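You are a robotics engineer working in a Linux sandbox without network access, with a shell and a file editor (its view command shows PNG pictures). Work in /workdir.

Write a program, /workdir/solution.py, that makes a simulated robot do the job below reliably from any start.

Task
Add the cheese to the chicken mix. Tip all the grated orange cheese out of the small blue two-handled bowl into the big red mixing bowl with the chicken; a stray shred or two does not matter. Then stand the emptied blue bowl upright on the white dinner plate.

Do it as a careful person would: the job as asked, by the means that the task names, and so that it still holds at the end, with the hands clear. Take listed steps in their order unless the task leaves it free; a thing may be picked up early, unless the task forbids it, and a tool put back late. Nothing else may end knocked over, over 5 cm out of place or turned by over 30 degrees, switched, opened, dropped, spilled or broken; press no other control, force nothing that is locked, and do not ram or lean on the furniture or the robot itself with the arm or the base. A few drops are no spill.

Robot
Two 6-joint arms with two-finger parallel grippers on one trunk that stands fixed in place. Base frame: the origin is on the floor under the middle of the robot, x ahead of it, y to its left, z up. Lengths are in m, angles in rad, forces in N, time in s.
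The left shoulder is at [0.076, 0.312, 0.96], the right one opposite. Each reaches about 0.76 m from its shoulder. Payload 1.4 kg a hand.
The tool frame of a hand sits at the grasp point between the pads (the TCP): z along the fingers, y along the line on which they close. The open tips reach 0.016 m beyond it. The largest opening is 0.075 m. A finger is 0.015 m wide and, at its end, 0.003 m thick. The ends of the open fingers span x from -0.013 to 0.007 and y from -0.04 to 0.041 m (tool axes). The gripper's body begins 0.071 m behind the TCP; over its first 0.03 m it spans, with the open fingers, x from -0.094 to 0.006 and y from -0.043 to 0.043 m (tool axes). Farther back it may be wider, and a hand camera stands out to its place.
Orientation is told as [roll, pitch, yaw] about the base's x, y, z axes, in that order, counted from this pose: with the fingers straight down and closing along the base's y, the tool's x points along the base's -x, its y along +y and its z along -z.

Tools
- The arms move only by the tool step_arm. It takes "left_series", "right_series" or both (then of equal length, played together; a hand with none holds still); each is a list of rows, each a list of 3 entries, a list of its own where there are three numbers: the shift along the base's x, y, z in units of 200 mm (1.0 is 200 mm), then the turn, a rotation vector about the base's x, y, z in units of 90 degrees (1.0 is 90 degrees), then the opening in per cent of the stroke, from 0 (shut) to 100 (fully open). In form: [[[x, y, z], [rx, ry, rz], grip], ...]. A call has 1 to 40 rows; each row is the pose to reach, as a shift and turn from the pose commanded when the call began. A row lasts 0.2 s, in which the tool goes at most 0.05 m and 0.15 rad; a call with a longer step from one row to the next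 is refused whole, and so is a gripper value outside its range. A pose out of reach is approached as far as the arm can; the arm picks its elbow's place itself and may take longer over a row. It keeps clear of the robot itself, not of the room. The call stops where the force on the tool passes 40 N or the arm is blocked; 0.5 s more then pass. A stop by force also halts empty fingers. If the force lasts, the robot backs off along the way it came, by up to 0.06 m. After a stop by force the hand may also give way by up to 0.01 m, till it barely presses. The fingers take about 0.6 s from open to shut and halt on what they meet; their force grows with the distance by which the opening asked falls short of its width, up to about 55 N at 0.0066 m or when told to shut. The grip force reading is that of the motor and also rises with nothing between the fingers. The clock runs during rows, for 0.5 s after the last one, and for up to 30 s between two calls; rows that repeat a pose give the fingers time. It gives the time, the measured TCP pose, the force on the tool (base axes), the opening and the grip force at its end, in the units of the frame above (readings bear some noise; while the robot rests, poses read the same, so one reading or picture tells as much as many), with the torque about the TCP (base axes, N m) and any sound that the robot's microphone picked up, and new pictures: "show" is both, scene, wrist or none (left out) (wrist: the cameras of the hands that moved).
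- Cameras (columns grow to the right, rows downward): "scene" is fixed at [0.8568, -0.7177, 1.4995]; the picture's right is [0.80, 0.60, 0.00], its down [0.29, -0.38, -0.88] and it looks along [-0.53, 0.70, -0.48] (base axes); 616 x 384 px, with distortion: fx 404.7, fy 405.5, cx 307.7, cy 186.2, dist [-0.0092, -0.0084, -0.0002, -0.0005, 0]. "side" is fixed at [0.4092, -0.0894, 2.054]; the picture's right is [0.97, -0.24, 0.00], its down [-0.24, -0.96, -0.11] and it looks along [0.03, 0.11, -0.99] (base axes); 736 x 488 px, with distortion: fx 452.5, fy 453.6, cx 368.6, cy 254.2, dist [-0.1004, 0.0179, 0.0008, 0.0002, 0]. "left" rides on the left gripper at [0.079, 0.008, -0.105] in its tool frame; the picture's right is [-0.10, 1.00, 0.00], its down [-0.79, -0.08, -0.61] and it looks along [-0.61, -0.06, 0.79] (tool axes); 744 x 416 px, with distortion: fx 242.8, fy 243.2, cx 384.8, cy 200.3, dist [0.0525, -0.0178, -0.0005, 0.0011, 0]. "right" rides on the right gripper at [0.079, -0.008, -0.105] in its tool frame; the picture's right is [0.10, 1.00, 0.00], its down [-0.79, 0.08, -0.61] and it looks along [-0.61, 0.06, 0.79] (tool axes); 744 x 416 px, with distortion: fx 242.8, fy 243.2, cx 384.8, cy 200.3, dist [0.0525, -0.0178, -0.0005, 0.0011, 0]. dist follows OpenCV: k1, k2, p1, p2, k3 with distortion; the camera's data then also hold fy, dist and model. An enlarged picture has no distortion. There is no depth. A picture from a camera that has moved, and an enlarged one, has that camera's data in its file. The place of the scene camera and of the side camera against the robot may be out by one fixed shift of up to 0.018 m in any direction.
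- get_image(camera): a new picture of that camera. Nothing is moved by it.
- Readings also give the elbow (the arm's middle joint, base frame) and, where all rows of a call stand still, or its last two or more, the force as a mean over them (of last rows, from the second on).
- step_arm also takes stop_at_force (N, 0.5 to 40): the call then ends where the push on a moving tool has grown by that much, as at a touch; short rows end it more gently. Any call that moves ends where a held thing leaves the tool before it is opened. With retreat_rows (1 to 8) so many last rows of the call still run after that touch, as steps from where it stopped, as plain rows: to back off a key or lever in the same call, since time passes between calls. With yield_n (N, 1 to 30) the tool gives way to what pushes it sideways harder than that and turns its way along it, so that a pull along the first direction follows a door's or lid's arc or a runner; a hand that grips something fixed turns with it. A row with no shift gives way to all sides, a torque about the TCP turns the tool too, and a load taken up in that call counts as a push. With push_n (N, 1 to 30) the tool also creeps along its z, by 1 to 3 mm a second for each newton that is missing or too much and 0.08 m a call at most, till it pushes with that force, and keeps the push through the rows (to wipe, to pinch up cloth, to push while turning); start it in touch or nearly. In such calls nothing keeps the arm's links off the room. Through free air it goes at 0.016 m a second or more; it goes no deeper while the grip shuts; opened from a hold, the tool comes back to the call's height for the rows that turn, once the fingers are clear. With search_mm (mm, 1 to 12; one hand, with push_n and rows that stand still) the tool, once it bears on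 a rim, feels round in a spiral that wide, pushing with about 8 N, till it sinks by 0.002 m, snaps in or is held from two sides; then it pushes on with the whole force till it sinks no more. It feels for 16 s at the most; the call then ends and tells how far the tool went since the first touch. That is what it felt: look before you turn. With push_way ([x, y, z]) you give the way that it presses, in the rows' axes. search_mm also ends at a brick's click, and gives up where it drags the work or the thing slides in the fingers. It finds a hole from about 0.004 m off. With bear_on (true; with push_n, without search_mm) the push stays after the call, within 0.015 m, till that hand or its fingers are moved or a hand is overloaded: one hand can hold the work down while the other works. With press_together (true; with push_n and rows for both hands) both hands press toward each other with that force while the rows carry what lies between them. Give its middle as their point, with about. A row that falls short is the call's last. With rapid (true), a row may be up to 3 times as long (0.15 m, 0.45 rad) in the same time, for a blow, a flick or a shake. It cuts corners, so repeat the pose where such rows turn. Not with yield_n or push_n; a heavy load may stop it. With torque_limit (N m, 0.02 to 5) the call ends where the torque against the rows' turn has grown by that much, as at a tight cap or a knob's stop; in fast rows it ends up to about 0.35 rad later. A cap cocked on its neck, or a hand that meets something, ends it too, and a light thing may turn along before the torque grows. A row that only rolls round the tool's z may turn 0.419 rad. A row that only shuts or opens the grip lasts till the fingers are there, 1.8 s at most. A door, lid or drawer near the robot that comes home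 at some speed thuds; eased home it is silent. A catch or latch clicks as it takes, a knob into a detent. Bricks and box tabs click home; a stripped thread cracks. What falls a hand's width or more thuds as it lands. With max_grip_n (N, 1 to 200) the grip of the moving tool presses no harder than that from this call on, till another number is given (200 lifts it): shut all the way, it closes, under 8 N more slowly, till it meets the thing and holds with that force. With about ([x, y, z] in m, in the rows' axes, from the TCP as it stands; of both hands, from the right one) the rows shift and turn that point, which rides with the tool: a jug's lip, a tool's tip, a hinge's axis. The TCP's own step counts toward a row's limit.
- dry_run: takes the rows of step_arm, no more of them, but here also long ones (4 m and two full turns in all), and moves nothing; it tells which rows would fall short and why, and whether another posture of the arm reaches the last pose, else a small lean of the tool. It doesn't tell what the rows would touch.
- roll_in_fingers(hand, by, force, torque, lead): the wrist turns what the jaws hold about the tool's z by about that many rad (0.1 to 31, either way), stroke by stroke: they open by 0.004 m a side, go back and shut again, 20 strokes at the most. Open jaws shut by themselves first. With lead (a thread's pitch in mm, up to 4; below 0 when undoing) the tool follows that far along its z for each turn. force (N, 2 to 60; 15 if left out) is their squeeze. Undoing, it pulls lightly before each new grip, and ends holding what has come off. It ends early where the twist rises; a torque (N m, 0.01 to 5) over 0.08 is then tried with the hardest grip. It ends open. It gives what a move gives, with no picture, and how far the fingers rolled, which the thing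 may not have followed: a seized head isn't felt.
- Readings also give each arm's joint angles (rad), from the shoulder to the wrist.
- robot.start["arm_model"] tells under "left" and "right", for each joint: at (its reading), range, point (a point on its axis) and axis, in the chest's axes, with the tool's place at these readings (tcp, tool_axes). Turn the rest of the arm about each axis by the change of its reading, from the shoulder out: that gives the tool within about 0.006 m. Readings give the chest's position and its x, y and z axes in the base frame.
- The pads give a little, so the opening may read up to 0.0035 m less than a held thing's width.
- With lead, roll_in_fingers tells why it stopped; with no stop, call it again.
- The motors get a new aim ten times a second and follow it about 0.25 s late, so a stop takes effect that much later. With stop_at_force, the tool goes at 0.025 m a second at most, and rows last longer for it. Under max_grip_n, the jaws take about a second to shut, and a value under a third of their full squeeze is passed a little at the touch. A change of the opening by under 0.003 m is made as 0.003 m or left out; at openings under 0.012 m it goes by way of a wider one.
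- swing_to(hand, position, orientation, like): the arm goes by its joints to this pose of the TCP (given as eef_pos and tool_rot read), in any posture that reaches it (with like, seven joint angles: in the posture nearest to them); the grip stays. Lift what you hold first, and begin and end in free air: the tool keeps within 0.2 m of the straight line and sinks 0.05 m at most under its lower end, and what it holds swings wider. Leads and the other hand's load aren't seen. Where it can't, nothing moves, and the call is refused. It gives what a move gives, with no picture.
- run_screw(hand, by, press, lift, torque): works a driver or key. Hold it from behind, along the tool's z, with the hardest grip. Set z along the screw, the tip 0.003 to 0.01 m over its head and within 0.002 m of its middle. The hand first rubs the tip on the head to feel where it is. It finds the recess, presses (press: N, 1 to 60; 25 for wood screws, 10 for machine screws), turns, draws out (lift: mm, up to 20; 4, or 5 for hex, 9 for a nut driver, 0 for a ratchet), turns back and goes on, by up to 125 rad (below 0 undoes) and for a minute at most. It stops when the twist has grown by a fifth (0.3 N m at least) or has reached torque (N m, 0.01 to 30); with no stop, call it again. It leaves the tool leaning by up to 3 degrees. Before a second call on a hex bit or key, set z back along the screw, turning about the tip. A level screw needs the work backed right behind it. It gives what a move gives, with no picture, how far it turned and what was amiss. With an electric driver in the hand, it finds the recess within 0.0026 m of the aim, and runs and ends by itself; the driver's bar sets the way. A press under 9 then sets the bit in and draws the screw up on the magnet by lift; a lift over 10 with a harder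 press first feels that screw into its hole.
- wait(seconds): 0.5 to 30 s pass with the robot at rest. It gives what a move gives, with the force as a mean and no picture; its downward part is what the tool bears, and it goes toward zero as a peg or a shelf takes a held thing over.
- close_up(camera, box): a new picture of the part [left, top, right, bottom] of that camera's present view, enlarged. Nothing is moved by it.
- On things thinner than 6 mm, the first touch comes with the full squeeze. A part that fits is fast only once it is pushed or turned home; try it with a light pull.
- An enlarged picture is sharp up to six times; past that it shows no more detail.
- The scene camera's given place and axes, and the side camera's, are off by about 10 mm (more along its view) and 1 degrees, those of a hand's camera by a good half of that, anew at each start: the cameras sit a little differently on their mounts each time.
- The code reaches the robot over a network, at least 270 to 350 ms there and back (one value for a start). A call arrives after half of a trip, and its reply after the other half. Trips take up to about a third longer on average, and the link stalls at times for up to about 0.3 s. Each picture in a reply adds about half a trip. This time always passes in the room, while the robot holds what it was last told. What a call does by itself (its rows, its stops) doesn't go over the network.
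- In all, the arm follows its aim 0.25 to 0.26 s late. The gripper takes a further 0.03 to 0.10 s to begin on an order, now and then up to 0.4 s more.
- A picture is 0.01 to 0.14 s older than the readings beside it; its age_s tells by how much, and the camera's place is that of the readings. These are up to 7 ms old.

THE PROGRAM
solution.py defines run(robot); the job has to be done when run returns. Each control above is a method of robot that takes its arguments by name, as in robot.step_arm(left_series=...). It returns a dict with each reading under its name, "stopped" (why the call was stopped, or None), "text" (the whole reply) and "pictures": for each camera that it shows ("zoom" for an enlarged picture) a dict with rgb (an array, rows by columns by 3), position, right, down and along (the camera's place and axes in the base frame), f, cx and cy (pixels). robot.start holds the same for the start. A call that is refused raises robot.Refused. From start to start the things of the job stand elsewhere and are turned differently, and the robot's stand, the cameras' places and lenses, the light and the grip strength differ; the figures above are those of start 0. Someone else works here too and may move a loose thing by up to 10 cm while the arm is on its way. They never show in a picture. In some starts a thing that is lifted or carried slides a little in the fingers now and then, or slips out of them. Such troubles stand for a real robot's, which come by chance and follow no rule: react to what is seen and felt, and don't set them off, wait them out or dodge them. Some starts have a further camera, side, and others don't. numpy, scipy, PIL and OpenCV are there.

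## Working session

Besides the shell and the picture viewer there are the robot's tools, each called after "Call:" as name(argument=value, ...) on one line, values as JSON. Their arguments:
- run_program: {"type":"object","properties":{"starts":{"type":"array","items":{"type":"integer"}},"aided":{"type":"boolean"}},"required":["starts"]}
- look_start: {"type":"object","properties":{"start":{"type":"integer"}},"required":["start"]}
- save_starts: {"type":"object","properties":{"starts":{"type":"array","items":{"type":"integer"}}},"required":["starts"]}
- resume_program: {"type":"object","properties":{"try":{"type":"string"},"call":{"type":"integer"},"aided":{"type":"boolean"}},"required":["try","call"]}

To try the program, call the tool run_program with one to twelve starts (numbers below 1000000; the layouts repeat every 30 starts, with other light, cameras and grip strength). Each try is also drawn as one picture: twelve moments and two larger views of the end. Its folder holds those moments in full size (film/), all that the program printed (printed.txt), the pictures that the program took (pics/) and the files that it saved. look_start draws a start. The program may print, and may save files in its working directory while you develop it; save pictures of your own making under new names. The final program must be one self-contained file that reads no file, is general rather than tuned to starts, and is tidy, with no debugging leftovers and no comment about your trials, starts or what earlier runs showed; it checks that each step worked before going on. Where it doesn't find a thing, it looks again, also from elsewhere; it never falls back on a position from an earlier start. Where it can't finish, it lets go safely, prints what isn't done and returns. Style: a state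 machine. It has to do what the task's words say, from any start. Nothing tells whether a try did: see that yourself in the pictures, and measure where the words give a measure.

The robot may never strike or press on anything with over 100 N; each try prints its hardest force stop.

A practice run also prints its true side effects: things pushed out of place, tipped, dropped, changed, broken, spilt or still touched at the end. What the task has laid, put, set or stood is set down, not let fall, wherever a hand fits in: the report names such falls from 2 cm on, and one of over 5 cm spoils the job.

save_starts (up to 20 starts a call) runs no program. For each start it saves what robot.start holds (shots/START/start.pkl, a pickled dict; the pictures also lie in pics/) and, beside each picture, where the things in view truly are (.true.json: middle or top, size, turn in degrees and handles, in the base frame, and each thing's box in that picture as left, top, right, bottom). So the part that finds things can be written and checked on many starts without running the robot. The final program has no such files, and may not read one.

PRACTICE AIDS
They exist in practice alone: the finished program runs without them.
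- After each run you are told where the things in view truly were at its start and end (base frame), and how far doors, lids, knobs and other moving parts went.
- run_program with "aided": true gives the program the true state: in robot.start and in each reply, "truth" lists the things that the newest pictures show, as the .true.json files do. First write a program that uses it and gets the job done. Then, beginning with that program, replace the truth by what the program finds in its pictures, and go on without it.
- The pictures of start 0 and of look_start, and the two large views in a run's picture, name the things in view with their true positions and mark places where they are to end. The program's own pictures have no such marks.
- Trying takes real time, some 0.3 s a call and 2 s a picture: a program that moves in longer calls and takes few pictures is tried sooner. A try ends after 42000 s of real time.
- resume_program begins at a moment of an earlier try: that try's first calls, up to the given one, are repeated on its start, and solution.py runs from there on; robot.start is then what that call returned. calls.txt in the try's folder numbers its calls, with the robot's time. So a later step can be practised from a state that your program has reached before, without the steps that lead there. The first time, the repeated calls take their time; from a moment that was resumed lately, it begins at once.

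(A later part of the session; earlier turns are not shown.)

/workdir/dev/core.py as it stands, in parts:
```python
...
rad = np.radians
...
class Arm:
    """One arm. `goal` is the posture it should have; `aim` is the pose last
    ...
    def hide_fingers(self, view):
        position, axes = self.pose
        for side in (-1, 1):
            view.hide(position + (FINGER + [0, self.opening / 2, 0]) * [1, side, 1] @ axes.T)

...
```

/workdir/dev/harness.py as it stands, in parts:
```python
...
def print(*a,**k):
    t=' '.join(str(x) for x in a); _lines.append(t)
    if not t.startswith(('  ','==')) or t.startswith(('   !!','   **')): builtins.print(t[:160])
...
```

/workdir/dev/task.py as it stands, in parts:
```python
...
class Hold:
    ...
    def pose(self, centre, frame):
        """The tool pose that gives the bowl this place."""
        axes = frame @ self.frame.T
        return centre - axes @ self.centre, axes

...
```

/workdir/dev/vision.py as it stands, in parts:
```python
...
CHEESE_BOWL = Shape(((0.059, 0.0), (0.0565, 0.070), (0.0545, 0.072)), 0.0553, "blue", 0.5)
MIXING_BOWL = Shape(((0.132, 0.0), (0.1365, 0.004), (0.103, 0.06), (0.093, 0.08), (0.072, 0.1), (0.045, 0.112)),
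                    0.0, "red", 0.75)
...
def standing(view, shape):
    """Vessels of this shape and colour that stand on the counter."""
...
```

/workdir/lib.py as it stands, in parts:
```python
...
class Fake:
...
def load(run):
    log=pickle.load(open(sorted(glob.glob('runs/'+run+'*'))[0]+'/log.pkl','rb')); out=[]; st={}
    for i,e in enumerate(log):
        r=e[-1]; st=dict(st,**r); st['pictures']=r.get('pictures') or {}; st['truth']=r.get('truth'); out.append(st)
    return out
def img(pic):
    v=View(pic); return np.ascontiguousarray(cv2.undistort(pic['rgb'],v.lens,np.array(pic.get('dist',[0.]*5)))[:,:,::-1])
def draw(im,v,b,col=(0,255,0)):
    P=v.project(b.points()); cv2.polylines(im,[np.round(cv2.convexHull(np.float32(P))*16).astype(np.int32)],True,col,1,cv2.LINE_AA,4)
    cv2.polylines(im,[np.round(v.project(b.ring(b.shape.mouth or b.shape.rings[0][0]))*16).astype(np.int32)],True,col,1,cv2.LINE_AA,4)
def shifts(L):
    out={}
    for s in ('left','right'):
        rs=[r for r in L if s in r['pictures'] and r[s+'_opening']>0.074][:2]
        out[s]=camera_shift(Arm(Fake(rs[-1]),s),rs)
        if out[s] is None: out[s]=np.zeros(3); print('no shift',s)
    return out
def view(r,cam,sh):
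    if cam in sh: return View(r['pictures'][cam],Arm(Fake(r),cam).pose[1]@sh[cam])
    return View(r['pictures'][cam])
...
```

```bash
cd /workdir; grep -h pile runs/024*/detail.txt | tr '\n' ';'; echo; sed -n '13,200p' runs/024_start45/detail.txt | grep -v -E "sight_mixing|sighting red|locate" | cut -c1-150
```

```text
   pile side 2907 [-42 -11];   pile side 2396 [-31 -23];   pile side 2875 [ 4 35];   pile side 2237 [-29  15];   pile side 3417 [-43  -9];   pile side 3298 [-43  -7];   pile side 2363 [-42 -16];   pile side 2272 [-19   9];   pile side 1912 [-41  -2];   pile side 2305 [-7  0];
== 9 find t 20
   11 sighting blue at [ 615 -350  925] ax [ 3. -1.] sup 0.83 err [  8   2 -57]
== 11 pick t 24
   11 easiest_grip (array([-60.,  45.]), 'az -5', 'handles 95', 97.0)
   13 sighting blue at [ 609 -361  965] ax [ 4. -0.] sup 0.78 err [  2  -9 -17]
   13 easiest_grip (array([-61.,  45.]), 'az -6', 'handles 95', 97.0)
   19 sight_bowl r blue at [ 608 -355  969] ax [ 4. -2.] sup 0.76 err [  0  -2 -13] miss [ 0  0 -1]
   24 sight_bowl r blue at [ 612 -355  970] ax [ 5. -1.] sup 0.78 err [  4  -2 -12] miss [ 0 -1  2]
   29 inspect_hold r c [-7 54 30] depth 30 lean 46 side 2 open 9.7 W -1.0/0.0 err [  7  -3 -11] tilt 0
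== 30 carry_on t 64
   31 inspect_hold r c [-5 56 29] depth 29 lean 44 side 2 open 9.0 W 7.1/6.6 err [ 8 -3 -8] tilt 5
== 31 pour t 65
   32 mixing_bowl_moved (False, 'red at [ 623  -36 1008] ax [5. 0.] sup 0.83 err [ -2  -6 -14]')
   34 inspect_hold r c [-1 55 29] depth 29 lean 38 side 1 open 6.5 W 7.0/6.6 err [ 5  0 -7] tilt 4
   35 mixing_bowl_moved (False, 'red at [ 623  -36 1008] ax [5. 0.] sup 0.83 err [ -2  -6 -14]')
   35 righting 136 short [0.0, -0.02, -0.02]
== 36 carry_on t 84
   37 inspect_hold r c [ 2 56 24] depth 24 lean 32 side 0 open 5.0 W 4.6/4.2 err [  7  -4 -12] tilt 19
== 37 inspect t 85
   41 cheese_in 0.0
== 42 carry_on t 99
   43 inspect_hold r c [ 3 57 10] depth 10 lean 33 side 1 open 4.0 W 4.9/4.2 err [ 19  -3 -16] tilt 78
== 43 set_back t 100
   45 inspect_hold r c [ 5 57  9] depth 9 lean 33 side 1 open 4.0 W 2.4/4.2 err [11 -3 -7] tilt 2
   48 let_go r W -0.8 miss [-3  1  8]
== 51 find t 127
   53 sighting blue at [ 613 -332  941] ax [ 4. -3.] sup 0.81 err [ 11  24 -41]
== 53 pick t 130
   53 easiest_grip (array([-54.,  45.]), 'az -4', 'handles 80', 82.0)
   55 sighting blue at [ 602 -361  962] ax [ 5. -1.] sup 0.78 err [  0  -7 -20]
   55 easiest_grip (array([-61.,  45.]), 'az -6', 'handles 80', 82.0)
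pick: the bowl is not where it was
== 61 recover t 146
   61 let_go r W 0.5 miss [ 0 -1 -3]
== 64 find t 155
   66 sighting blue at [ 607 -294  934] ax [ 6. -0.] sup 0.84 err [  0 -11 -48]
== 66 pick t 158
   66 easiest_grip (array([-50.,  45.]), 'az 0', 'handles 85', 82.0)
   68 sighting blue at [ 606 -293  962] ax [5. 0.] sup 0.79 err [  0 -10 -20]
   68 easiest_grip (array([36., 52.]), 'az 1', 'handles 80', 82.0)
   70 sighting blue at [ 585 -270  946] ax [10. -3.] sup 0.80 err [-24  15 -36]
   70 easiest_grip (array([48., 52.]), 'az 3', 'handles 80', 82.0)
   !! 72 step_arm stopped in row 2 (right hand): the force on the tool passed its limit at 40 N (the readings are from after the stop); the commanded 
pick: stopped in row 2 (right hand): the force on the tool passed its limit at 40 N (the readings are from after the stop); the commanded pose is now 
== 73 recover t 178
   73 let_go r W 1.1 miss [ -2   0 -19]
== 76 find t 186
   77 sighting blue at [ 639 -245  968] ax [ 3. -1.] sup 0.84 err [ 11   7 -14]
== 77 pick t 187
   77 easiest_grip (array([35., 57.]), 'az 5', 'handles 85', 85.0)
   79 sighting None
== 79 find t 192
   81 sighting blue at [ 636 -226  949] ax [ 4. -3.] sup 0.85 err [  8  27 -33]
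== 81 pick t 198
   81 easiest_grip (array([36., 57.]), 'az 6', 'handles 80', 85.0)
   83 sighting None
== 83 find t 204
   85 sighting blue at [ 639 -256  966] ax [ 4. -1.] sup 0.83 err [ 11  -4 -16]
== 85 pick t 210
pick: the blue bowl is out of reach
== 85 recover t 210
   85 let_go r W 0.3 miss [ 1  0 -6]
== 88 find t 217
   89 sighting blue at [ 626 -245  935] ax [ 6. -2.] sup 0.77 err [ -4   7 -47]
== 89 pick t 218
   89 easiest_grip (array([35., 57.]), 'az 5', 'handles 80', 85.0)
   91 sighting None
== 91 find t 224
   93 sighting blue at [ 632 -227  952] ax [ 4. -3.] sup 0.87 err [  3  26 -30]
== 93 pick t 230
   93 easiest_grip (array([31., 52.]), 'az 6', 'handles 80', 85.0)
   95 sighting None
== 95 find t 236
   97 sighting blue at [ 634 -258  956] ax [ 5. -1.] sup 0.82 err [  5  -6 -26]
== 97 pick t 241
   97 easiest_grip (array([-46.,  45.]), 'az 4', 'handles 85', 85.0)
   99 sighting blue at [ 615 -262  944] ax [ 8. -0.] sup 0.80 err [-16 -11 -38]
   99 easiest_grip (array([39., 52.]), 'az 4', 'handles 85', 85.0)
   101 sighting blue at [ 618 -237  947] ax [ 9. -3.] sup 0.82 err [-13  15 -34]
   101 easiest_grip (array([41., 52.]), 'az 6', 'handles 85', 85.0)
pick: the bowl is not where it was
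== 107 recover t 264
   107 let_go r W -7.5 miss [ 6 -2  8]
== 110 find t 272
   111 sighting blue at [ 739 -208 1037] ax [-4. -1.] sup 0.71 err [89 10 55]
== 111 pick t 273
pick: the blue bowl is out of reach
== 111 recover t 273
== 111 give_up t 273
Not done: the blue bowl was not seen standing on the plate.
   pile side 2363 [-42 -16]
```

View /workdir/runs/024_start45/film.png

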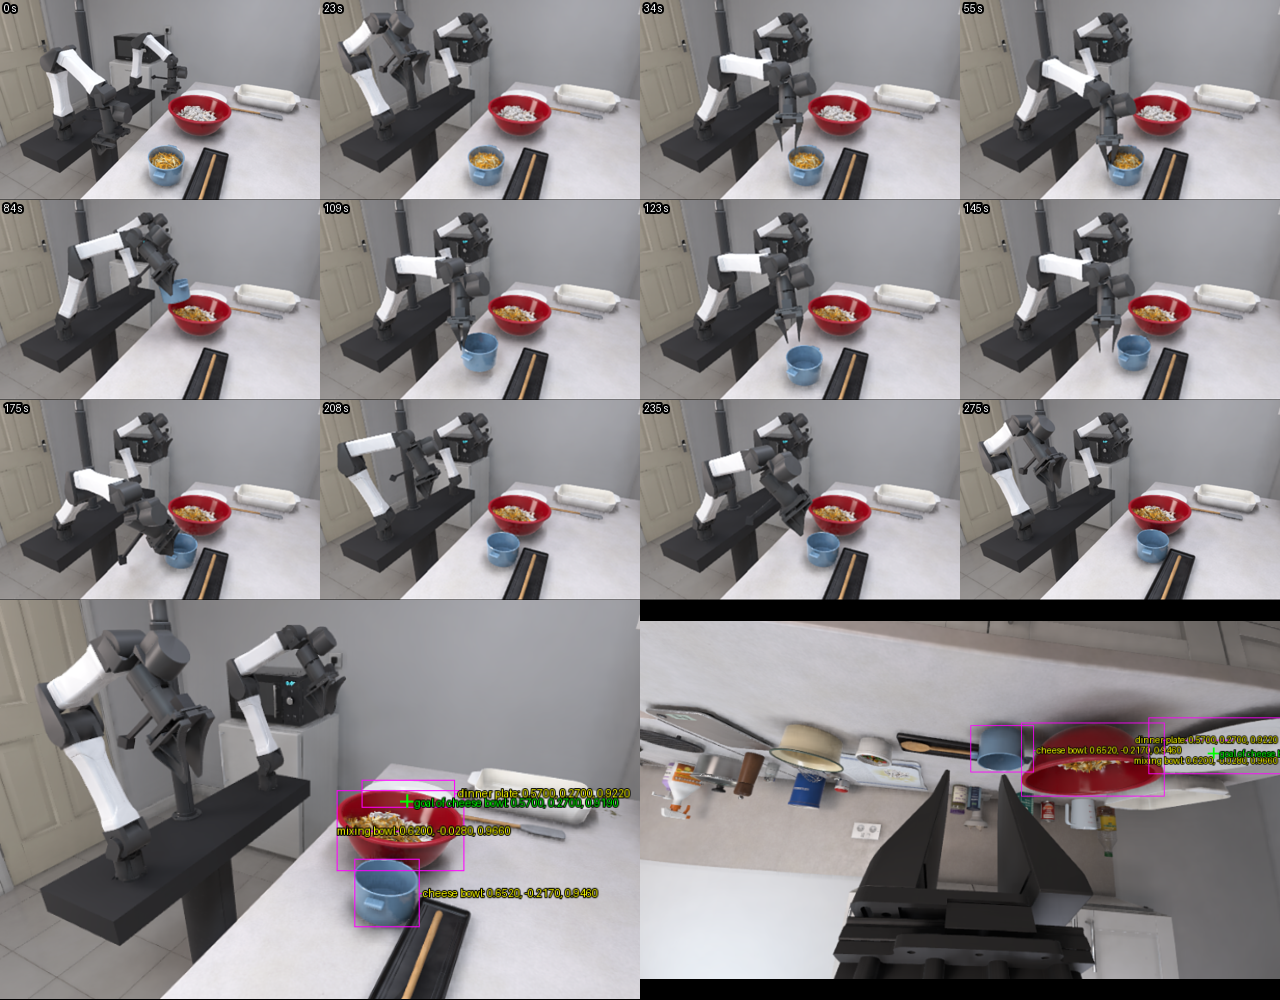

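```bash
cd /workdir && cat > t33.py <<'E'
from lib import *
exec(open('dev/task.py').read())
L=load('024_start45'); raw=pickle.load(open('runs/024_start45/log.pkl','rb')); sh=shifts(L); ims=[]
for i in list(range(68,74))+list(range(101,108)):
    r=L[i]; A=Arm(Fake(r),'right'); t=[x for x in r['truth'] or [] if x['name']=='cheese bowl']
    print(i,raw[i][0],len(raw[i][1].get('right_series',[])),np.round(A.pose[0],3),'q',np.round(A.joints,2),'F',r['right_force'],'op',r['right_opening'],t and t[0]['centre'])
for i in (70,79,101,106):
    if 'right' in L[i]['pictures']: ims.append(img(L[i]['pictures']['right']))
cv2.imwrite('view/a.png',np.vstack([np.hstack(ims[k:k+2]) for k in (0,2)]))
E
python t33.py; sed -n '13,200p' runs/024_start41/detail.txt | grep -v -E "sight_mixing|sighting red|locate|sight_bowl l" | cut -c1-150 | head -90
```

```text
68 step_arm 1 [ 0.51  -0.246  1.053] q [0.23 0.62 0.74 1.47 2.1  1.  ] F [0.0, 0.8, 0.0] op 0.034 [0.603, -0.283, 0.946]
69 step_arm 20 [ 0.545 -0.399  1.026] q [-0.3   0.9   0.34  1.55  1.1  -0.82] F [7.1, -2.0, 2.2] op 0.034 [0.603, -0.283, 0.946]
70 step_arm 1 [ 0.548 -0.4    1.033] q [-0.3   0.89  0.34  1.53  1.1  -0.82] F [4.9, -0.7, 1.4] op 0.034 [0.603, -0.283, 0.946]
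71 step_arm 8 [ 0.607 -0.327  1.001] q [-0.22  1.02  0.34  1.33  0.8  -0.8 ] F [-5.7, -1.0, 5.2] op 0.037 [0.621, -0.262, 0.946]
72 step_arm 4 [ 0.608 -0.326  0.998] q [-0.22  1.03  0.34  1.32  0.77 -0.8 ] F [3.2, -0.2, -1.8] op 0.037 [0.626, -0.251, 0.946]
73 swing_to 0 [ 0.606 -0.326  0.979] q [-0.23  1.07  0.34  1.34  0.77 -0.8 ] F [6.7, -0.9, -0.8] op 0.037 [0.626, -0.251, 0.946]
101 step_arm 1 [ 0.565 -0.372  1.01 ] q [-0.23  0.94  0.35  1.49  1.1  -0.81] F [6.7, -0.9, 1.1] op 0.034 [0.626, -0.251, 0.946]
102 step_arm 7 [ 0.629 -0.304  0.989] q [-0.15  1.02  0.39  1.17  0.93 -0.6 ] F [-3.8, -1.7, 2.7] op 0.037 [0.64, -0.233, 0.946]
103 step_arm 4 [ 0.636 -0.3    0.99 ] q [-0.14  1.05  0.34  1.17  0.93 -0.59] F [1.3, -2.6, 5.2] op 0.037 [0.644, -0.229, 0.946]
104 step_arm 2 [ 0.639 -0.296  0.988] q [-0.13  1.05  0.34  1.15  0.91 -0.59] F [-1.5, -3.1, 6.8] op 0.037 [0.647, -0.223, 0.946]
105 step_arm 2 [ 0.647 -0.293  0.999] q [-0.13  1.01  0.42  1.06  0.91 -0.58] F [-9.3, -1.6, 5.4] op 0.037 [0.65, -0.218, 0.946]
106 step_arm 2 [ 0.638 -0.292  0.976] q [-0.13  1.08  0.34  1.16  0.91 -0.58] F [-0.3, -4.4, 10.8] op 0.037 [0.651, -0.217, 0.946]
107 step_arm 1 [ 0.641 -0.293  0.982] q [-0.13  1.07  0.34  1.14  0.91 -0.58] F [-1.0, -4.5, 10.9] op 0.037 [0.651, -0.217, 0.946]
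== 9 find t 19
   11 sighting blue at [ 458 -277  997] ax [-6. -1.] sup 0.80 err [30 -1 15]
== 11 pick t 23
   11 easiest_grip (array([-52.,  45.]), 'az 3', 'handles 105', 107.0)
   13 sighting blue at [ 446 -273  991] ax [-6. -1.] sup 0.76 err [18  4  9]
   13 easiest_grip (array([-51.,  45.]), 'az 4', 'handles 100', 107.0)
   16 sight_bowl r blue at [ 439 -274  997] ax [-7. -2.] sup 0.77 err [11  3 16] miss [1 2 0]
   19 sight_bowl r blue at [ 439 -274  999] ax [-6. -2.] sup 0.76 err [11  3 17] miss [-1  0 -1]
   22 sight_bowl r blue at [ 437 -276  998] ax [-6. -2.] sup 0.76 err [ 8  1 16] miss [0 0 1]
   26 inspect_hold r c [-6 54 31] depth 31 lean 43 side 0 open 9.0 W -0.3/0.0 err [ 5  0 18] tilt 1
== 27 carry_on t 57
   28 inspect_hold r c [ 5 58  3] depth 3 lean 43 side 4 open 4.3 W 4.3/5.4 err [12 -1 17] tilt 4
== 28 set_back t 58
   30 inspect_hold r c [ 6 58 -2] depth -2 lean 39 side 3 open 4.0 W 6.2/5.4 err [12  1 19] tilt 6
   34 let_go r W -1.1 miss [4 0 5]
== 37 find t 79
   39 sighting blue at [ 460 -296 1004] ax [-5.  1.] sup 0.79 err [ 29 -20  22]
== 39 pick t 82
   39 easiest_grip (array([-54.,  45.]), 'az 1', 'handles 90', 92.0)
   41 sighting blue at [ 450 -275  991] ax [-6. -1.] sup 0.79 err [20  2  9]
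   41 easiest_grip (array([59., 45.]), 'az 4', 'handles 90', 92.0)
   43 sighting blue at [ 440 -277  979] ax [-2.  0.] sup 0.83 err [ 8  0 -3]
   43 easiest_grip (array([59., 45.]), 'az 4', 'handles 90', 92.0)
   47 sight_bowl r blue at [ 434 -275  985] ax [-2. -0.] sup 0.77 err [1 2 3] miss [ 0  0 -2]
   50 sight_bowl r blue at [ 434 -276  985] ax [-2. -0.] sup 0.79 err [2 1 3] miss [0 0 0]
   55 sight_bowl r blue at [ 432 -275  986] ax [-3.  0.] sup 0.81 err [0 2 4] miss [ 0  0 -1]
   59 inspect_hold r c [-7 54 30] depth 30 lean 43 side 1 open 9.7 W -1.3/0.0 err [-2  1  6] tilt 0
   !! 60 step_arm stopped in row 17 (right hand): the held thing left the tool; the commanded pose is now the measured one []
pick: stopped in row 17 (right hand): the held thing left the tool; the commanded pose is now the measured one
== 61 recover t 127
   61 let_go r W 0.1 miss [ 0 -1  0]
== 64 find t 136
   66 sighting blue at [ 511 -294  993] ax [-4. -3.] sup 0.83 err [21  6 11]
== 66 pick t 139
   66 easiest_grip (array([45., 45.]), 'az 0', 'handles 70', 71.0)
   68 sighting blue at [ 501 -302  984] ax [-3. -1.] sup 0.82 err [10 -4  3]
   68 easiest_grip (array([45., 45.]), 'az -0', 'handles 70', 71.0)
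   73 sight_bowl r blue at [ 494 -298  989] ax [-3.  0.] sup 0.77 err [ 3 -1  7] miss [ 0  0 -2]
   76 sight_bowl r blue at [ 494 -299  989] ax [-3.  0.] sup 0.78 err [ 3 -1  8] miss [-1  1  0]
   80 sight_bowl r blue at [ 492 -298  988] ax [-3.  0.] sup 0.78 err [1 0 6] miss [ 0  1 -1]
   84 inspect_hold r c [-7 54 30] depth 30 lean 44 side 1 open 9.4 W -1.3/0.0 err [-1  1  9] tilt 0
== 85 carry_on t 176
   86 inspect_hold r c [-2 55 28] depth 28 lean 39 side 0 open 6.8 W 4.5/5.2 err [ 0  3 11] tilt 1
== 86 pour t 177
   87 mixing_bowl_moved (False, 'red at [ 536   18 1041] ax [-3.  1.] sup 0.52 err [19 46 19]')
   89 inspect_hold r c [-2 56 28] depth 28 lean 40 side 0 open 6.8 W 4.4/5.2 err [ 3 12 18] tilt 8
   90 mixing_bowl_moved (False, 'red at [ 536   18 1041] ax [-3.  1.] sup 0.52 err [19 46 19]')
   90 righting 132 short [-0.02, -0.02, -0.02]
   ** moved 91 mixing bowl [520 -30 966] [543 -15 966]
== 91 carry_on t 195
   92 inspect_hold r c [ 2 57 13] depth 13 lean 31 side 1 open 4.3 W 4.2/4.2 err [ 3 12 20] tilt 14
== 92 set_back t 196
   94 inspect_hold r c [ 4 58 13] depth 13 lean 30 side 1 open 4.3 W 3.2/4.2 err [2 4 6] tilt 2
   99 let_go r W 0.2 miss [-1  0  4]
== 102 find t 220
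   103 sighting blue at [ 520 -305 1003] ax [-4. -1.] sup 0.84 err [29 -3 21]
== 103 pick t 221
   103 easiest_grip (array([39., 45.]), 'az -1', 'handles 60', 62.0)
   105 sighting blue at [ 502 -307  986] ax [-3. -0.] sup 0.82 err [11 -6  4]
   105 easiest_grip (array([39., 45.]), 'az -1', 'handles 60', 62.0)
   111 sight_bowl r blue at [ 494 -302  991] ax [-4.  0.] sup 0.79 err [ 3 -1  9] miss [ 0  1 -2]
   115 sight_bowl r blue at [ 494 -302  991] ax [-3.  0.] sup 0.81 err [ 4 -2  9] miss [-1  1 -1]
   119 sight_bowl r blue at [ 492 -301  989] ax [-3.  0.] sup 0.79 err [1 0 7] miss [-1  1 -1]
   124 inspect_hold r c [-6 53 32] depth 32 lean 43 side 1 open 9.4 W -1.3/0.0 err [ 0  2 10] tilt 0
== 125 carry_on t 261
   126 inspect_hold r c [-3 55 30] depth 30 lean 40 side 1 open 7.6 W 2.7/3.6 err [ 0  4 11] tilt 2
== 126 inspect t 262
   130 cheese_in 0.0
== 131 carry_on t 276
   132 inspect_hold r c [-3 54 32] depth 32 lean 39 side 2 open 6.8 W 4.2/3.6 err [-14   7  19] tilt 77
== 132 hand_over t 277
   134 inspect_hold r c [-1 56 29] depth 29 lean 34 side 1 open 5.8 W 3.4/3.6 err [-10  16  15] tilt 22
   148 inspect_hold l c [-7 53 29] depth 29 lean 49 side 1 open 9.7 W -0.4/0.0 err [  0 -12  17] tilt 23
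== 148 withdraw t 313
   148 aim_at white at [449 280 942] ax [-3. -2.] sup 0.94 err [ 1 -9  8] skew 8.8 stand [446 278 998] [ 1.   -0.05  0.05]
   152 let_go r W 0.3 miss [ 1 -4 -1]
== 155 carry_on t 329
   156 inspect_hold l c [-7 53 28] depth 28 lean 49 side 1 open 9.7 W 3.3/4.2 err [  0 -12  19] tilt 23
== 156 seek_plate t 330
   158 inspect_hold l c [-5 52 29] depth 29 lean 42 side 2 open 8.3 W 3.3/4.2 err [6 5 6] tilt 17
   158 sighting white at [452 290 948] ax [-2. -3.] sup 0.91 err [ 4  2 14]
   158 aim_at white at [454 307 945] ax [-2. -3.] sup 0.91 err [ 6 18 11] skew 8.8 stand [ 452  304 1001] [1.   0.02 0.04]
== 158 place t 340
   160 inspect_hold l c [-3 53 28] depth 28 lean 43 side 2 open 8.3 W 4.1/4.2 err [ 7  1 10] tilt 2
   160 aim_at white at [456 290 942] ax [-3. -2.] sup 0.92 err [8 2 8] skew 8.8 stand [452 288 998] [ 1.   -0.03  0.06]
   163 let_go l W -0.6 miss [1 1 4]
== 165 check t 358
   167 sighting blue at [469 284 995] ax [-4. -1.] sup 0.77 err [20 -5  7]
   167 sighting white at [458 284 949] ax [-3. -2.] sup 0.94 err [11 -4 14]
   167 stands_on (np.True_, 'blue at [469 284 995] ax [-4. -1.] sup 0.77 err [20 -5  7]', 'white at [458 284 949] ax [-3. -2.] sup 0.94 err [11 -4 14]Traceback (most recent call last):
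  File "/workdir/t33.py", line 9, in <module>
    cv2.imwrite('view/a.png',np.vstack([np.hstack(ims[k:k+2]) for k in (0,2)]))
                             ~~~~~~~~~^^^^^^^^^^^^^^^^^^^^^^^^^^^^^^^^^^^^^^^^
    return _nx.concatenate(arrs, 0, dtype=dtype, casting=casting)
           ~~~~~~~~~~~~~~~^^^^^^^^^^^^^^^^^^^^^^^^^^^^^^^^^^^^^^^
ValueError: all the input array dimensions except for the concatenation axis must match exactly, but along dimension 1, the array at index 0 has size 1488 and the array at index 1 has size 744
```

View /workdir/view/a.png

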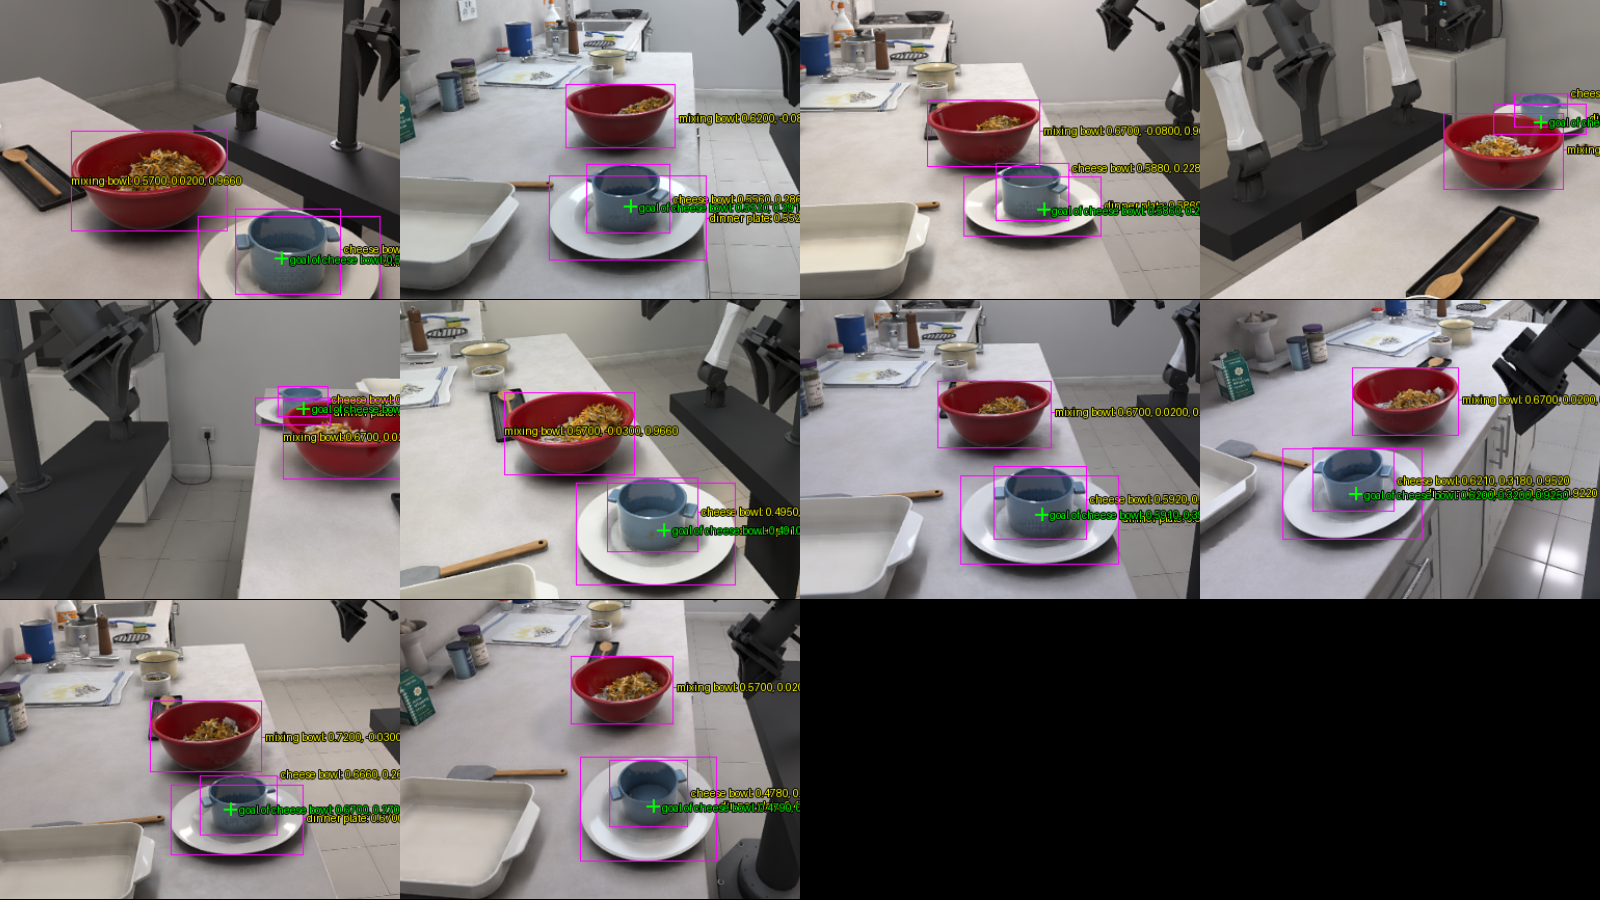

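```bash
cd /workdir && sed -n 1,13p runs/024_start41/detail.txt; grep -n -B3 -A8 "do not come" runs/024_start35/detail.txt | cut -c1-150;  grep -A12 "do not come" runs/024_start35/detail.txt | tail -3; cat > t34.py <<'E'
from lib import *
exec(open('dev/task.py').read())
L=load('024_start41'); sh=shifts(L); ims=[]
for i in (6,8):
    r=L[i]; v=view(r,'right',sh); A=Arm(Fake(r),'right'); A.hide_fingers(v); im=img(r['pictures']['right'])
    for b in standing(v,MIXING_BOWL): print(i,b.centre,b.axis,b.support); draw(im,v,b)
    ims+= [im,cv2.cvtColor(np.uint8(v.tint['red']*700*v.valid),cv2.COLOR_GRAY2BGR)]
cv2.imwrite('view/b.png',np.vstack([np.hstack(ims[k:k+2]) for k in (0,2)]))
E
python t34.py
```

```text
== 0 prepare t 0
   2 camera_shift [ 0 -6  3]
   4 camera_shift [2 3 3]
== 4 survey t 10
   5 sighting white at [458 285 949] ax [-3. -2.] sup 0.94 err [11 -4 14]
   5 locate white at [449 280 942] ax [-3. -2.] sup 0.94 err [ 1 -9  8]
   6 sighting red at [ 539  -37 1060] ax [-4. -1.] sup 0.85 err [23 -6 38]
   6 locate red at [ 531  -41 1034] ax [-4. -1.] sup 0.85 err [ 15 -10  12]
   8 sighting red at [ 541   18 1052] ax [-3.  1.] sup 0.52 err [24 46 30]
   8 sight_mixing_bowl r red at [ 536   18 1041] ax [-3.  1.] sup 0.52 err [19 46 19]
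   9 sighting red at [ 512  -40 1029] ax [-2. -2.] sup 0.85 err [-6 -8  7]
   9 sight_mixing_bowl l red at [ 507  -42 1027] ax [-2. -2.] sup 0.85 err [-11 -11   5]
== 9 find t 19
35-   42 sight_bowl r blue at [ 558 -336  984] ax [ 6. -2.] sup 0.81 err [14  7  2] miss [1 0 0]
36-   47 sight_bowl r blue at [ 544 -332  977] ax [ 5. -2.] sup 0.82 err [ 0 11 -5] miss [-1  0 -1]
37-   52 sight_bowl r blue at [ 558 -334 1001] ax [ 0. -0.] sup 0.81 err [17  8 19] miss [-2  1  0]
38:pick: the fingers do not come to lie about the wall
39-== 52 recover t 96
40-   52 let_go r W -0.2 miss [-2  1  0]
41-== 55 find t 105
42-   57 sighting blue at [ 543 -371  940] ax [4. 1.] sup 0.83 err [  0 -30 -42]
43-   57 locate blue at [ 556 -371  963] ax [4. 1.] sup 0.83 err [ 13 -30 -19]
44-== 57 pick t 108
45-   57 easiest_grip (array([37., 45.]), 'az -8', 'handles 70', 65.0)
46-   59 sighting None
   61 sighting blue at [ 555 -351  953] ax [ 1. -0.] sup 0.86 err [ 13  -9 -29]
   61 locate blue at [ 563 -352  965] ax [ 1. -0.] sup 0.86 err [ 21 -10 -17]
== 61 pick t 118
6 [ 0.5389 -0.0373  1.0601] [-0.0753 -0.0224  0.9969] 0.845190225104807
6 [0.6037 0.0496 1.0233] [-0.0957 -0.0879  0.9915] 0.5130430245590178
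6 [ 0.5392 -0.0369  1.0599] [-0.0755 -0.0247  0.9968] 0.8420108890555171
6 [0.6106 0.0587 1.0188] [-0.0937 -0.0992  0.9907] 0.5202656568653786
8 [0.5411 0.0171 1.0518] [-0.0534  0.0235  0.9983] 0.5105306926303311
8 [0.5407 0.0175 1.0521] [-0.0521  0.0252  0.9983] 0.5243453875131672
```

View /workdir/view/b.png

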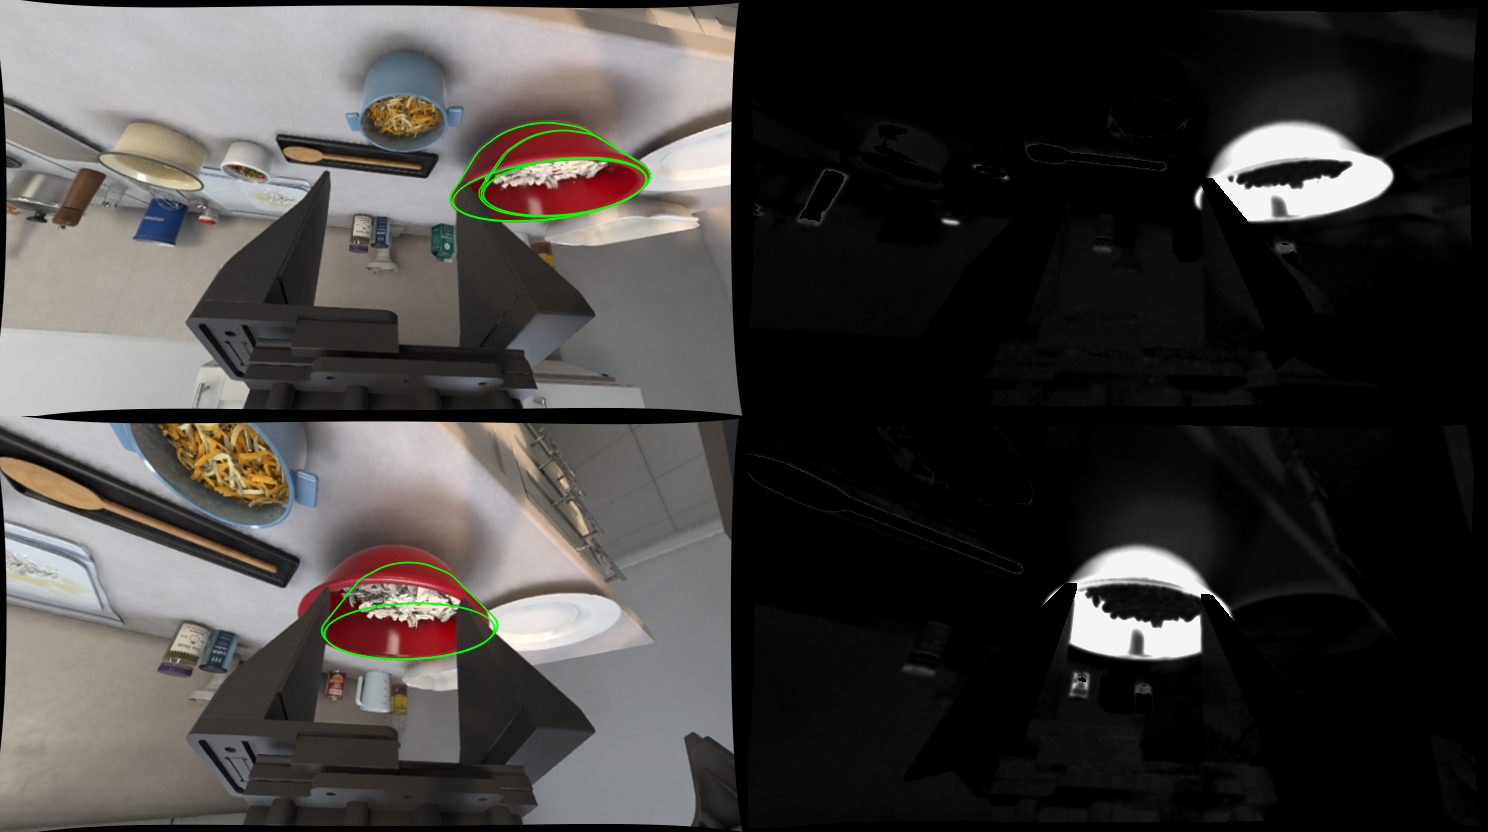

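```bash
cd /workdir && sed -n '24,37p;46,60p' runs/024_start35/detail.txt | cut -c1-140; cat > t35.py <<'E'
from lib import *
exec(open('dev/task.py').read())
L=load('024_start35'); sh=shifts(L); ims=[]
for i in range(36,53):
    r=L[i]; A=Arm(Fake(r),'right'); t=[x for x in r['truth'] or [] if x['name']=='cheese bowl']
    print(i,np.round(A.pose[0],3),'q',np.round(A.joints,2),'op',r['right_opening'],t and (t[0]['centre'],t[0]['tilt']))
for i in (42,47,52,59):
    r=L[i]; v=view(r,'right',sh); A=Arm(Fake(r),'right'); A.hide_fingers(v); im=img(r['pictures']['right'])
    if i==59:
        print(A.pose[0],A.joints)
        for b in standing(v,CHEESE_BOWL): print(i,b.centre,b.axis,b.support,np.linalg.norm(b.centre-A.pose[0])); draw(im,v,b)
    ims.append(im)
cv2.imwrite('view/b.png',np.vstack([np.hstack(ims[k:k+2]) for k in (0,2)]))
E
python t35.py
```

```text
   !! 28 step_arm stopped in row 16 (right hand): the held thing left the tool; the commanded pose is now the measured one []
pick: stopped in row 16 (right hand): the held thing left the tool; the commanded pose is now the measured one
== 29 recover t 56
   29 let_go r W 0.1 miss [0 0 0]
== 32 find t 65
   34 sighting blue at [ 551 -326  933] ax [ 4. -4.] sup 0.82 err [  8  19 -49]
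   34 locate blue at [ 573 -337  957] ax [ 4. -4.] sup 0.82 err [ 30   8 -24]
== 34 pick t 68
   34 easiest_grip (array([36., 45.]), 'az -4', 'handles 65', 65.0)
   36 sighting blue at [ 549 -323  973] ax [ 5. -3.] sup 0.82 err [ 5 21 -9]
   36 easiest_grip (array([42., 45.]), 'az -3', 'handles 65', 65.0)
   42 sight_bowl r blue at [ 558 -336  984] ax [ 6. -2.] sup 0.81 err [14  7  2] miss [1 0 0]
   47 sight_bowl r blue at [ 544 -332  977] ax [ 5. -2.] sup 0.82 err [ 0 11 -5] miss [-1  0 -1]
   52 sight_bowl r blue at [ 558 -334 1001] ax [ 0. -0.] sup 0.81 err [17  8 19] miss [-2  1  0]
   59 sighting None
== 59 find t 114
   61 sighting blue at [ 555 -351  953] ax [ 1. -0.] sup 0.86 err [ 13  -9 -29]
   61 locate blue at [ 563 -352  965] ax [ 1. -0.] sup 0.86 err [ 21 -10 -17]
== 61 pick t 118
   61 easiest_grip (array([39., 45.]), 'az -6', 'handles 65', 65.0)
   63 sighting None
== 63 find t 124
   65 sighting blue at [ 550 -325  934] ax [ 4. -4.] sup 0.80 err [  6  19 -47]
   65 locate blue at [ 572 -335  958] ax [ 4. -4.] sup 0.80 err [ 28   9 -23]
== 65 pick t 130
   65 easiest_grip (array([36., 45.]), 'az -4', 'handles 65', 65.0)
   67 sighting blue at [ 548 -324  973] ax [ 4. -3.] sup 0.83 err [ 4 20 -9]
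   67 easiest_grip (array([42., 45.]), 'az -3', 'handles 65', 65.0)
   73 sight_bowl r blue at [ 556 -335  983] ax [ 6. -2.] sup 0.82 err [11  8  1] miss [-2  0 -9]
36 [ 0.516 -0.448  1.032] q [-0.42  0.74  0.62  1.45  1.06 -0.95] op 0.0339 ([0.541, -0.342, 0.946], 0)
37 [ 0.572 -0.382  1.008] q [-0.31  0.97  0.34  1.47  0.9  -0.87] op 0.0369 ([0.541, -0.342, 0.946], 0)
38 [ 0.579 -0.382  1.019] q [-0.3   0.87  0.51  1.33  0.89 -0.86] op 0.0369 ([0.541, -0.342, 0.946], 0)
39 [ 0.575 -0.376  1.   ] q [-0.3   0.9   0.53  1.35  0.89 -0.85] op 0.0369 ([0.541, -0.342, 0.946], 0)
40 [ 0.574 -0.376  0.991] q [-0.3   0.98  0.4   1.43  0.89 -0.85] op 0.0369 ([0.541, -0.342, 0.946], 0)
41 [ 0.579 -0.377  1.007] q [-0.3   0.96  0.38  1.42  0.89 -0.86] op 0.0369 ([0.541, -0.342, 0.946], 0)
42 [ 0.579 -0.377  1.007] q [-0.3   0.96  0.38  1.41  0.89 -0.86] op 0.0369 ([0.541, -0.342, 0.946], 0)
43 [ 0.573 -0.38   0.999] q [-0.31  0.97  0.39  1.44  0.88 -0.87] op 0.0369 ([0.541, -0.342, 0.946], 0)
44 [ 0.568 -0.384  1.   ] q [-0.32  0.99  0.35  1.48  0.88 -0.88] op 0.0369 ([0.541, -0.342, 0.946], 0)
45 [ 0.572 -0.386  1.014] q [-0.32  0.97  0.34  1.47  0.88 -0.88] op 0.0369 ([0.541, -0.342, 0.946], 0)
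46 [ 0.573 -0.386  1.009] q [-0.32  0.98  0.34  1.46  0.88 -0.88] op 0.0369 ([0.541, -0.342, 0.946], 0)
47 [ 0.573 -0.386  1.01 ] q [-0.32  0.97  0.34  1.46  0.88 -0.88] op 0.0369 ([0.541, -0.342, 0.946], 0)
48 [ 0.574 -0.388  1.006] q [-0.32  0.95  0.39  1.43  0.89 -0.89] op 0.0369 ([0.541, -0.342, 0.946], 0)
49 [ 0.57  -0.387  1.004] q [-0.32  0.96  0.39  1.45  0.88 -0.88] op 0.0369 ([0.541, -0.342, 0.946], 0)
50 [ 0.569 -0.386  0.998] q [-0.32  0.98  0.36  1.47  0.88 -0.88] op 0.0369 ([0.541, -0.342, 0.946], 0)
51 [ 0.573 -0.387  1.025] q [-0.32  0.94  0.34  1.45  0.89 -0.88] op 0.0369 ([0.541, -0.342, 0.946], 0)
52 [ 0.571 -0.386  1.012] q [-0.32  0.97  0.34  1.47  0.89 -0.88] op 0.0369 ([0.541, -0.342, 0.946], 0)
[ 0.5231 -0.4935  1.0383] [-0.501   0.8853  0.34    1.5505  1.0291 -1.0607]
59 [ 0.5148 -0.2987  0.9328] [ 0.2335 -0.1617  0.9588] 0.7884937551767269 0.22171415094006572
59 [ 0.5147 -0.2988  0.933 ] [ 0.2317 -0.1584  0.9598] 0.7827876770133585 0.2215017819100458
```

View /workdir/view/b.png

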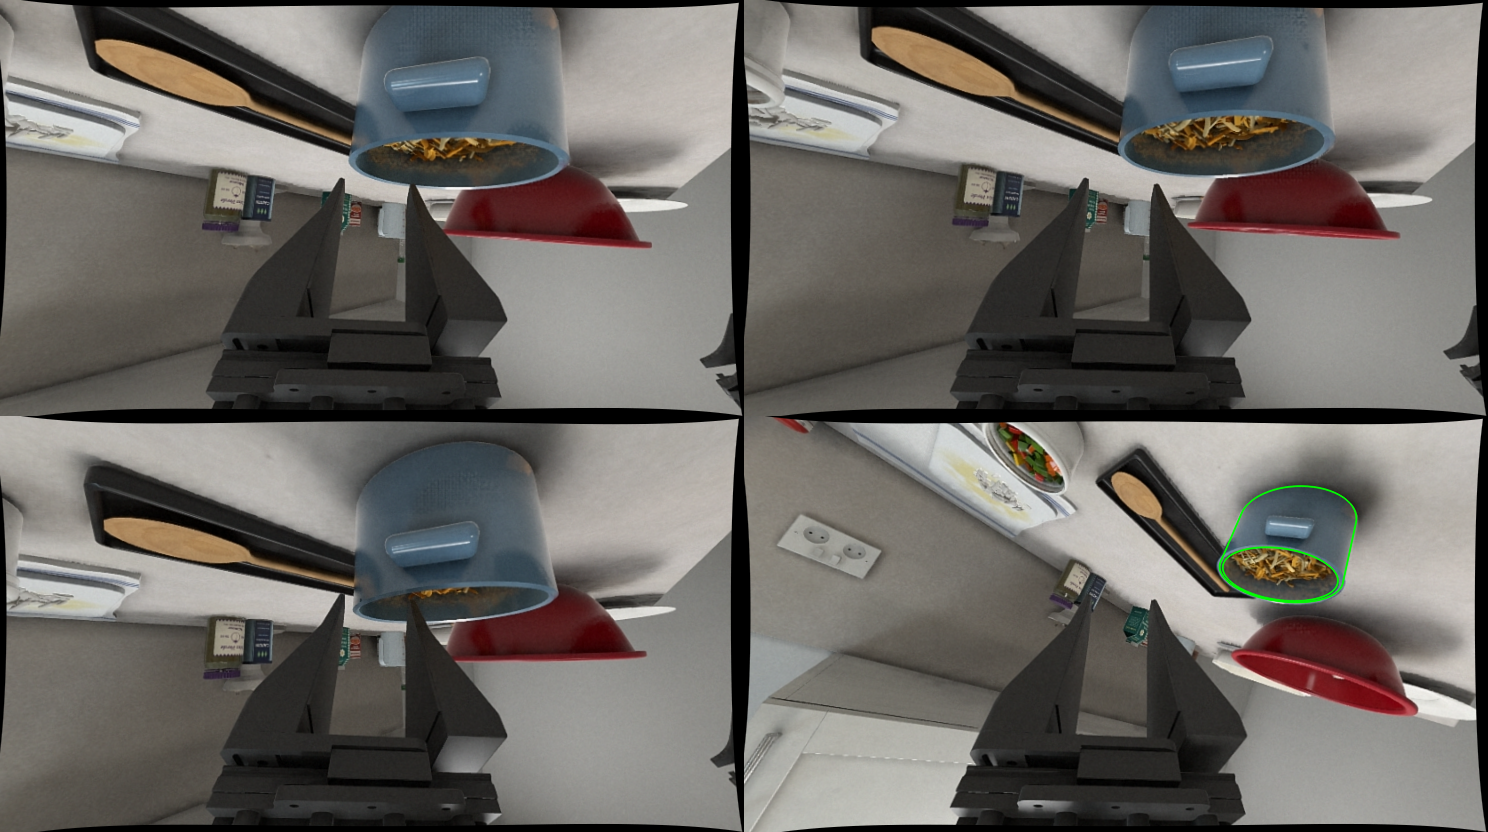

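```bash
cd /workdir && cat > t36.py <<'E'
from lib import *
for d in sorted(glob.glob('runs/01[6789]*')):
    L=load(d[5:]); M=None; o=[]
    for i,r in enumerate(L):
        for t in r['truth'] or []:
            if t['name']=='mixing bowl': M=np.array(t['centre'])
        for t in r['truth'] or []:
            if t['name']=='cheese bowl' and t['tilt']>35 and M is not None and np.linalg.norm((np.array(t['centre'])-M)[:2])<0.12 and t['centre'][2]<1.19:
                a=rad(t['tilt']); low=t['centre'][2]-0.036*abs(np.cos(a))-0.058*np.sin(a)
                o.append('%d:%d%s'%(t['tilt'],1000*(low-1.022),np.round(100*(np.array(t['centre'])-M)[:2]).astype(int)))
    if o: print(d[5:],' '.join(o[:5]))
E
python t36.py | tail -32; grep -A3 "^POUR" dev_017/task.py
```

```text
016_start0 45:49[ 7 -2] 51:98[ 7 -1] 50:90[ 7 -1]
017_start0 131:79[-1  1] 130:62[0 1] 73:43[-12  -2] 73:43[-12  -2] 73:46[-12  -2]
017_start4 134:62[-1  1] 131:33[0 2] 134:54[0 2] 125:0[1 2] 126:0[1 2]
018_start22 133:65[1 1] 59:29[ 9 -2] 76:38[-8 -2] 76:38[-8 -2] 76:38[-8 -2]
018_start29 125:55[0 0] 58:46[ 6 -4]
018_start8 133:58[1 0] 64:20[ 5 -6]
019_start1 139:95[-2  1] 62:67[ 6 -2]
019_start10 136:75[2 0] 60:36[ 9 -4] 78:43[-11  -4] 78:43[-11  -4] 78:43[-11  -4]
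019_start11 115:7[3 0] 115:7[3 0] 40:31[ 7 -4] 78:32[ 0 -6] 78:32[-1 -6]
019_start13 128:87[-6 -3] 60:64[ 1 -7] 76:63[-8  0] 76:63[-8  0] 76:63[-8  0]
019_start16 137:75[-2 -2] 60:40[ 5 -5]
019_start19 124:60[2 1] 60:39[ 8 -2] 77:44[ 3 -6] 77:44[ 3 -6] 77:44[ 3 -6]
019_start2 134:70[1 1] 59:41[ 8 -3]
019_start21 138:95[-2  1] 74:74[ 7 -1]
019_start3 111:-13[4 0] 111:-13[4 0] 51:21[ 8 -3] 114:-4[5 1] 114:-4[5 1]
019_start6 135:76[ 1 -1] 51:-43[ 6 -5] 51:-44[ 6 -5] 51:-44[ 6 -5] 131:63[0 0]
019_start7 131:46[3 0] 49:-45[ 7 -4] 49:-46[ 7 -4] 49:-44[ 7 -4] 49:-44[ 7 -4]
019_start9 131:71[2 0] 59:40[ 9 -2]
POUR = np.array([[0, 55, -25, CARRY_Z], [35, 55, -20, 1.135], [50, 55, -12, 1.12], [65, 50, 0, 1.1],
                 [80, 35, 15, 1.085], [95, 15, 45, 1.08], [110, 0, 72, 1.08], [120, -5, 85, 1.085],
                 [130, -10, 92, 1.09], [140, -15, 100, 1.095]])
THROW = 0.02
```

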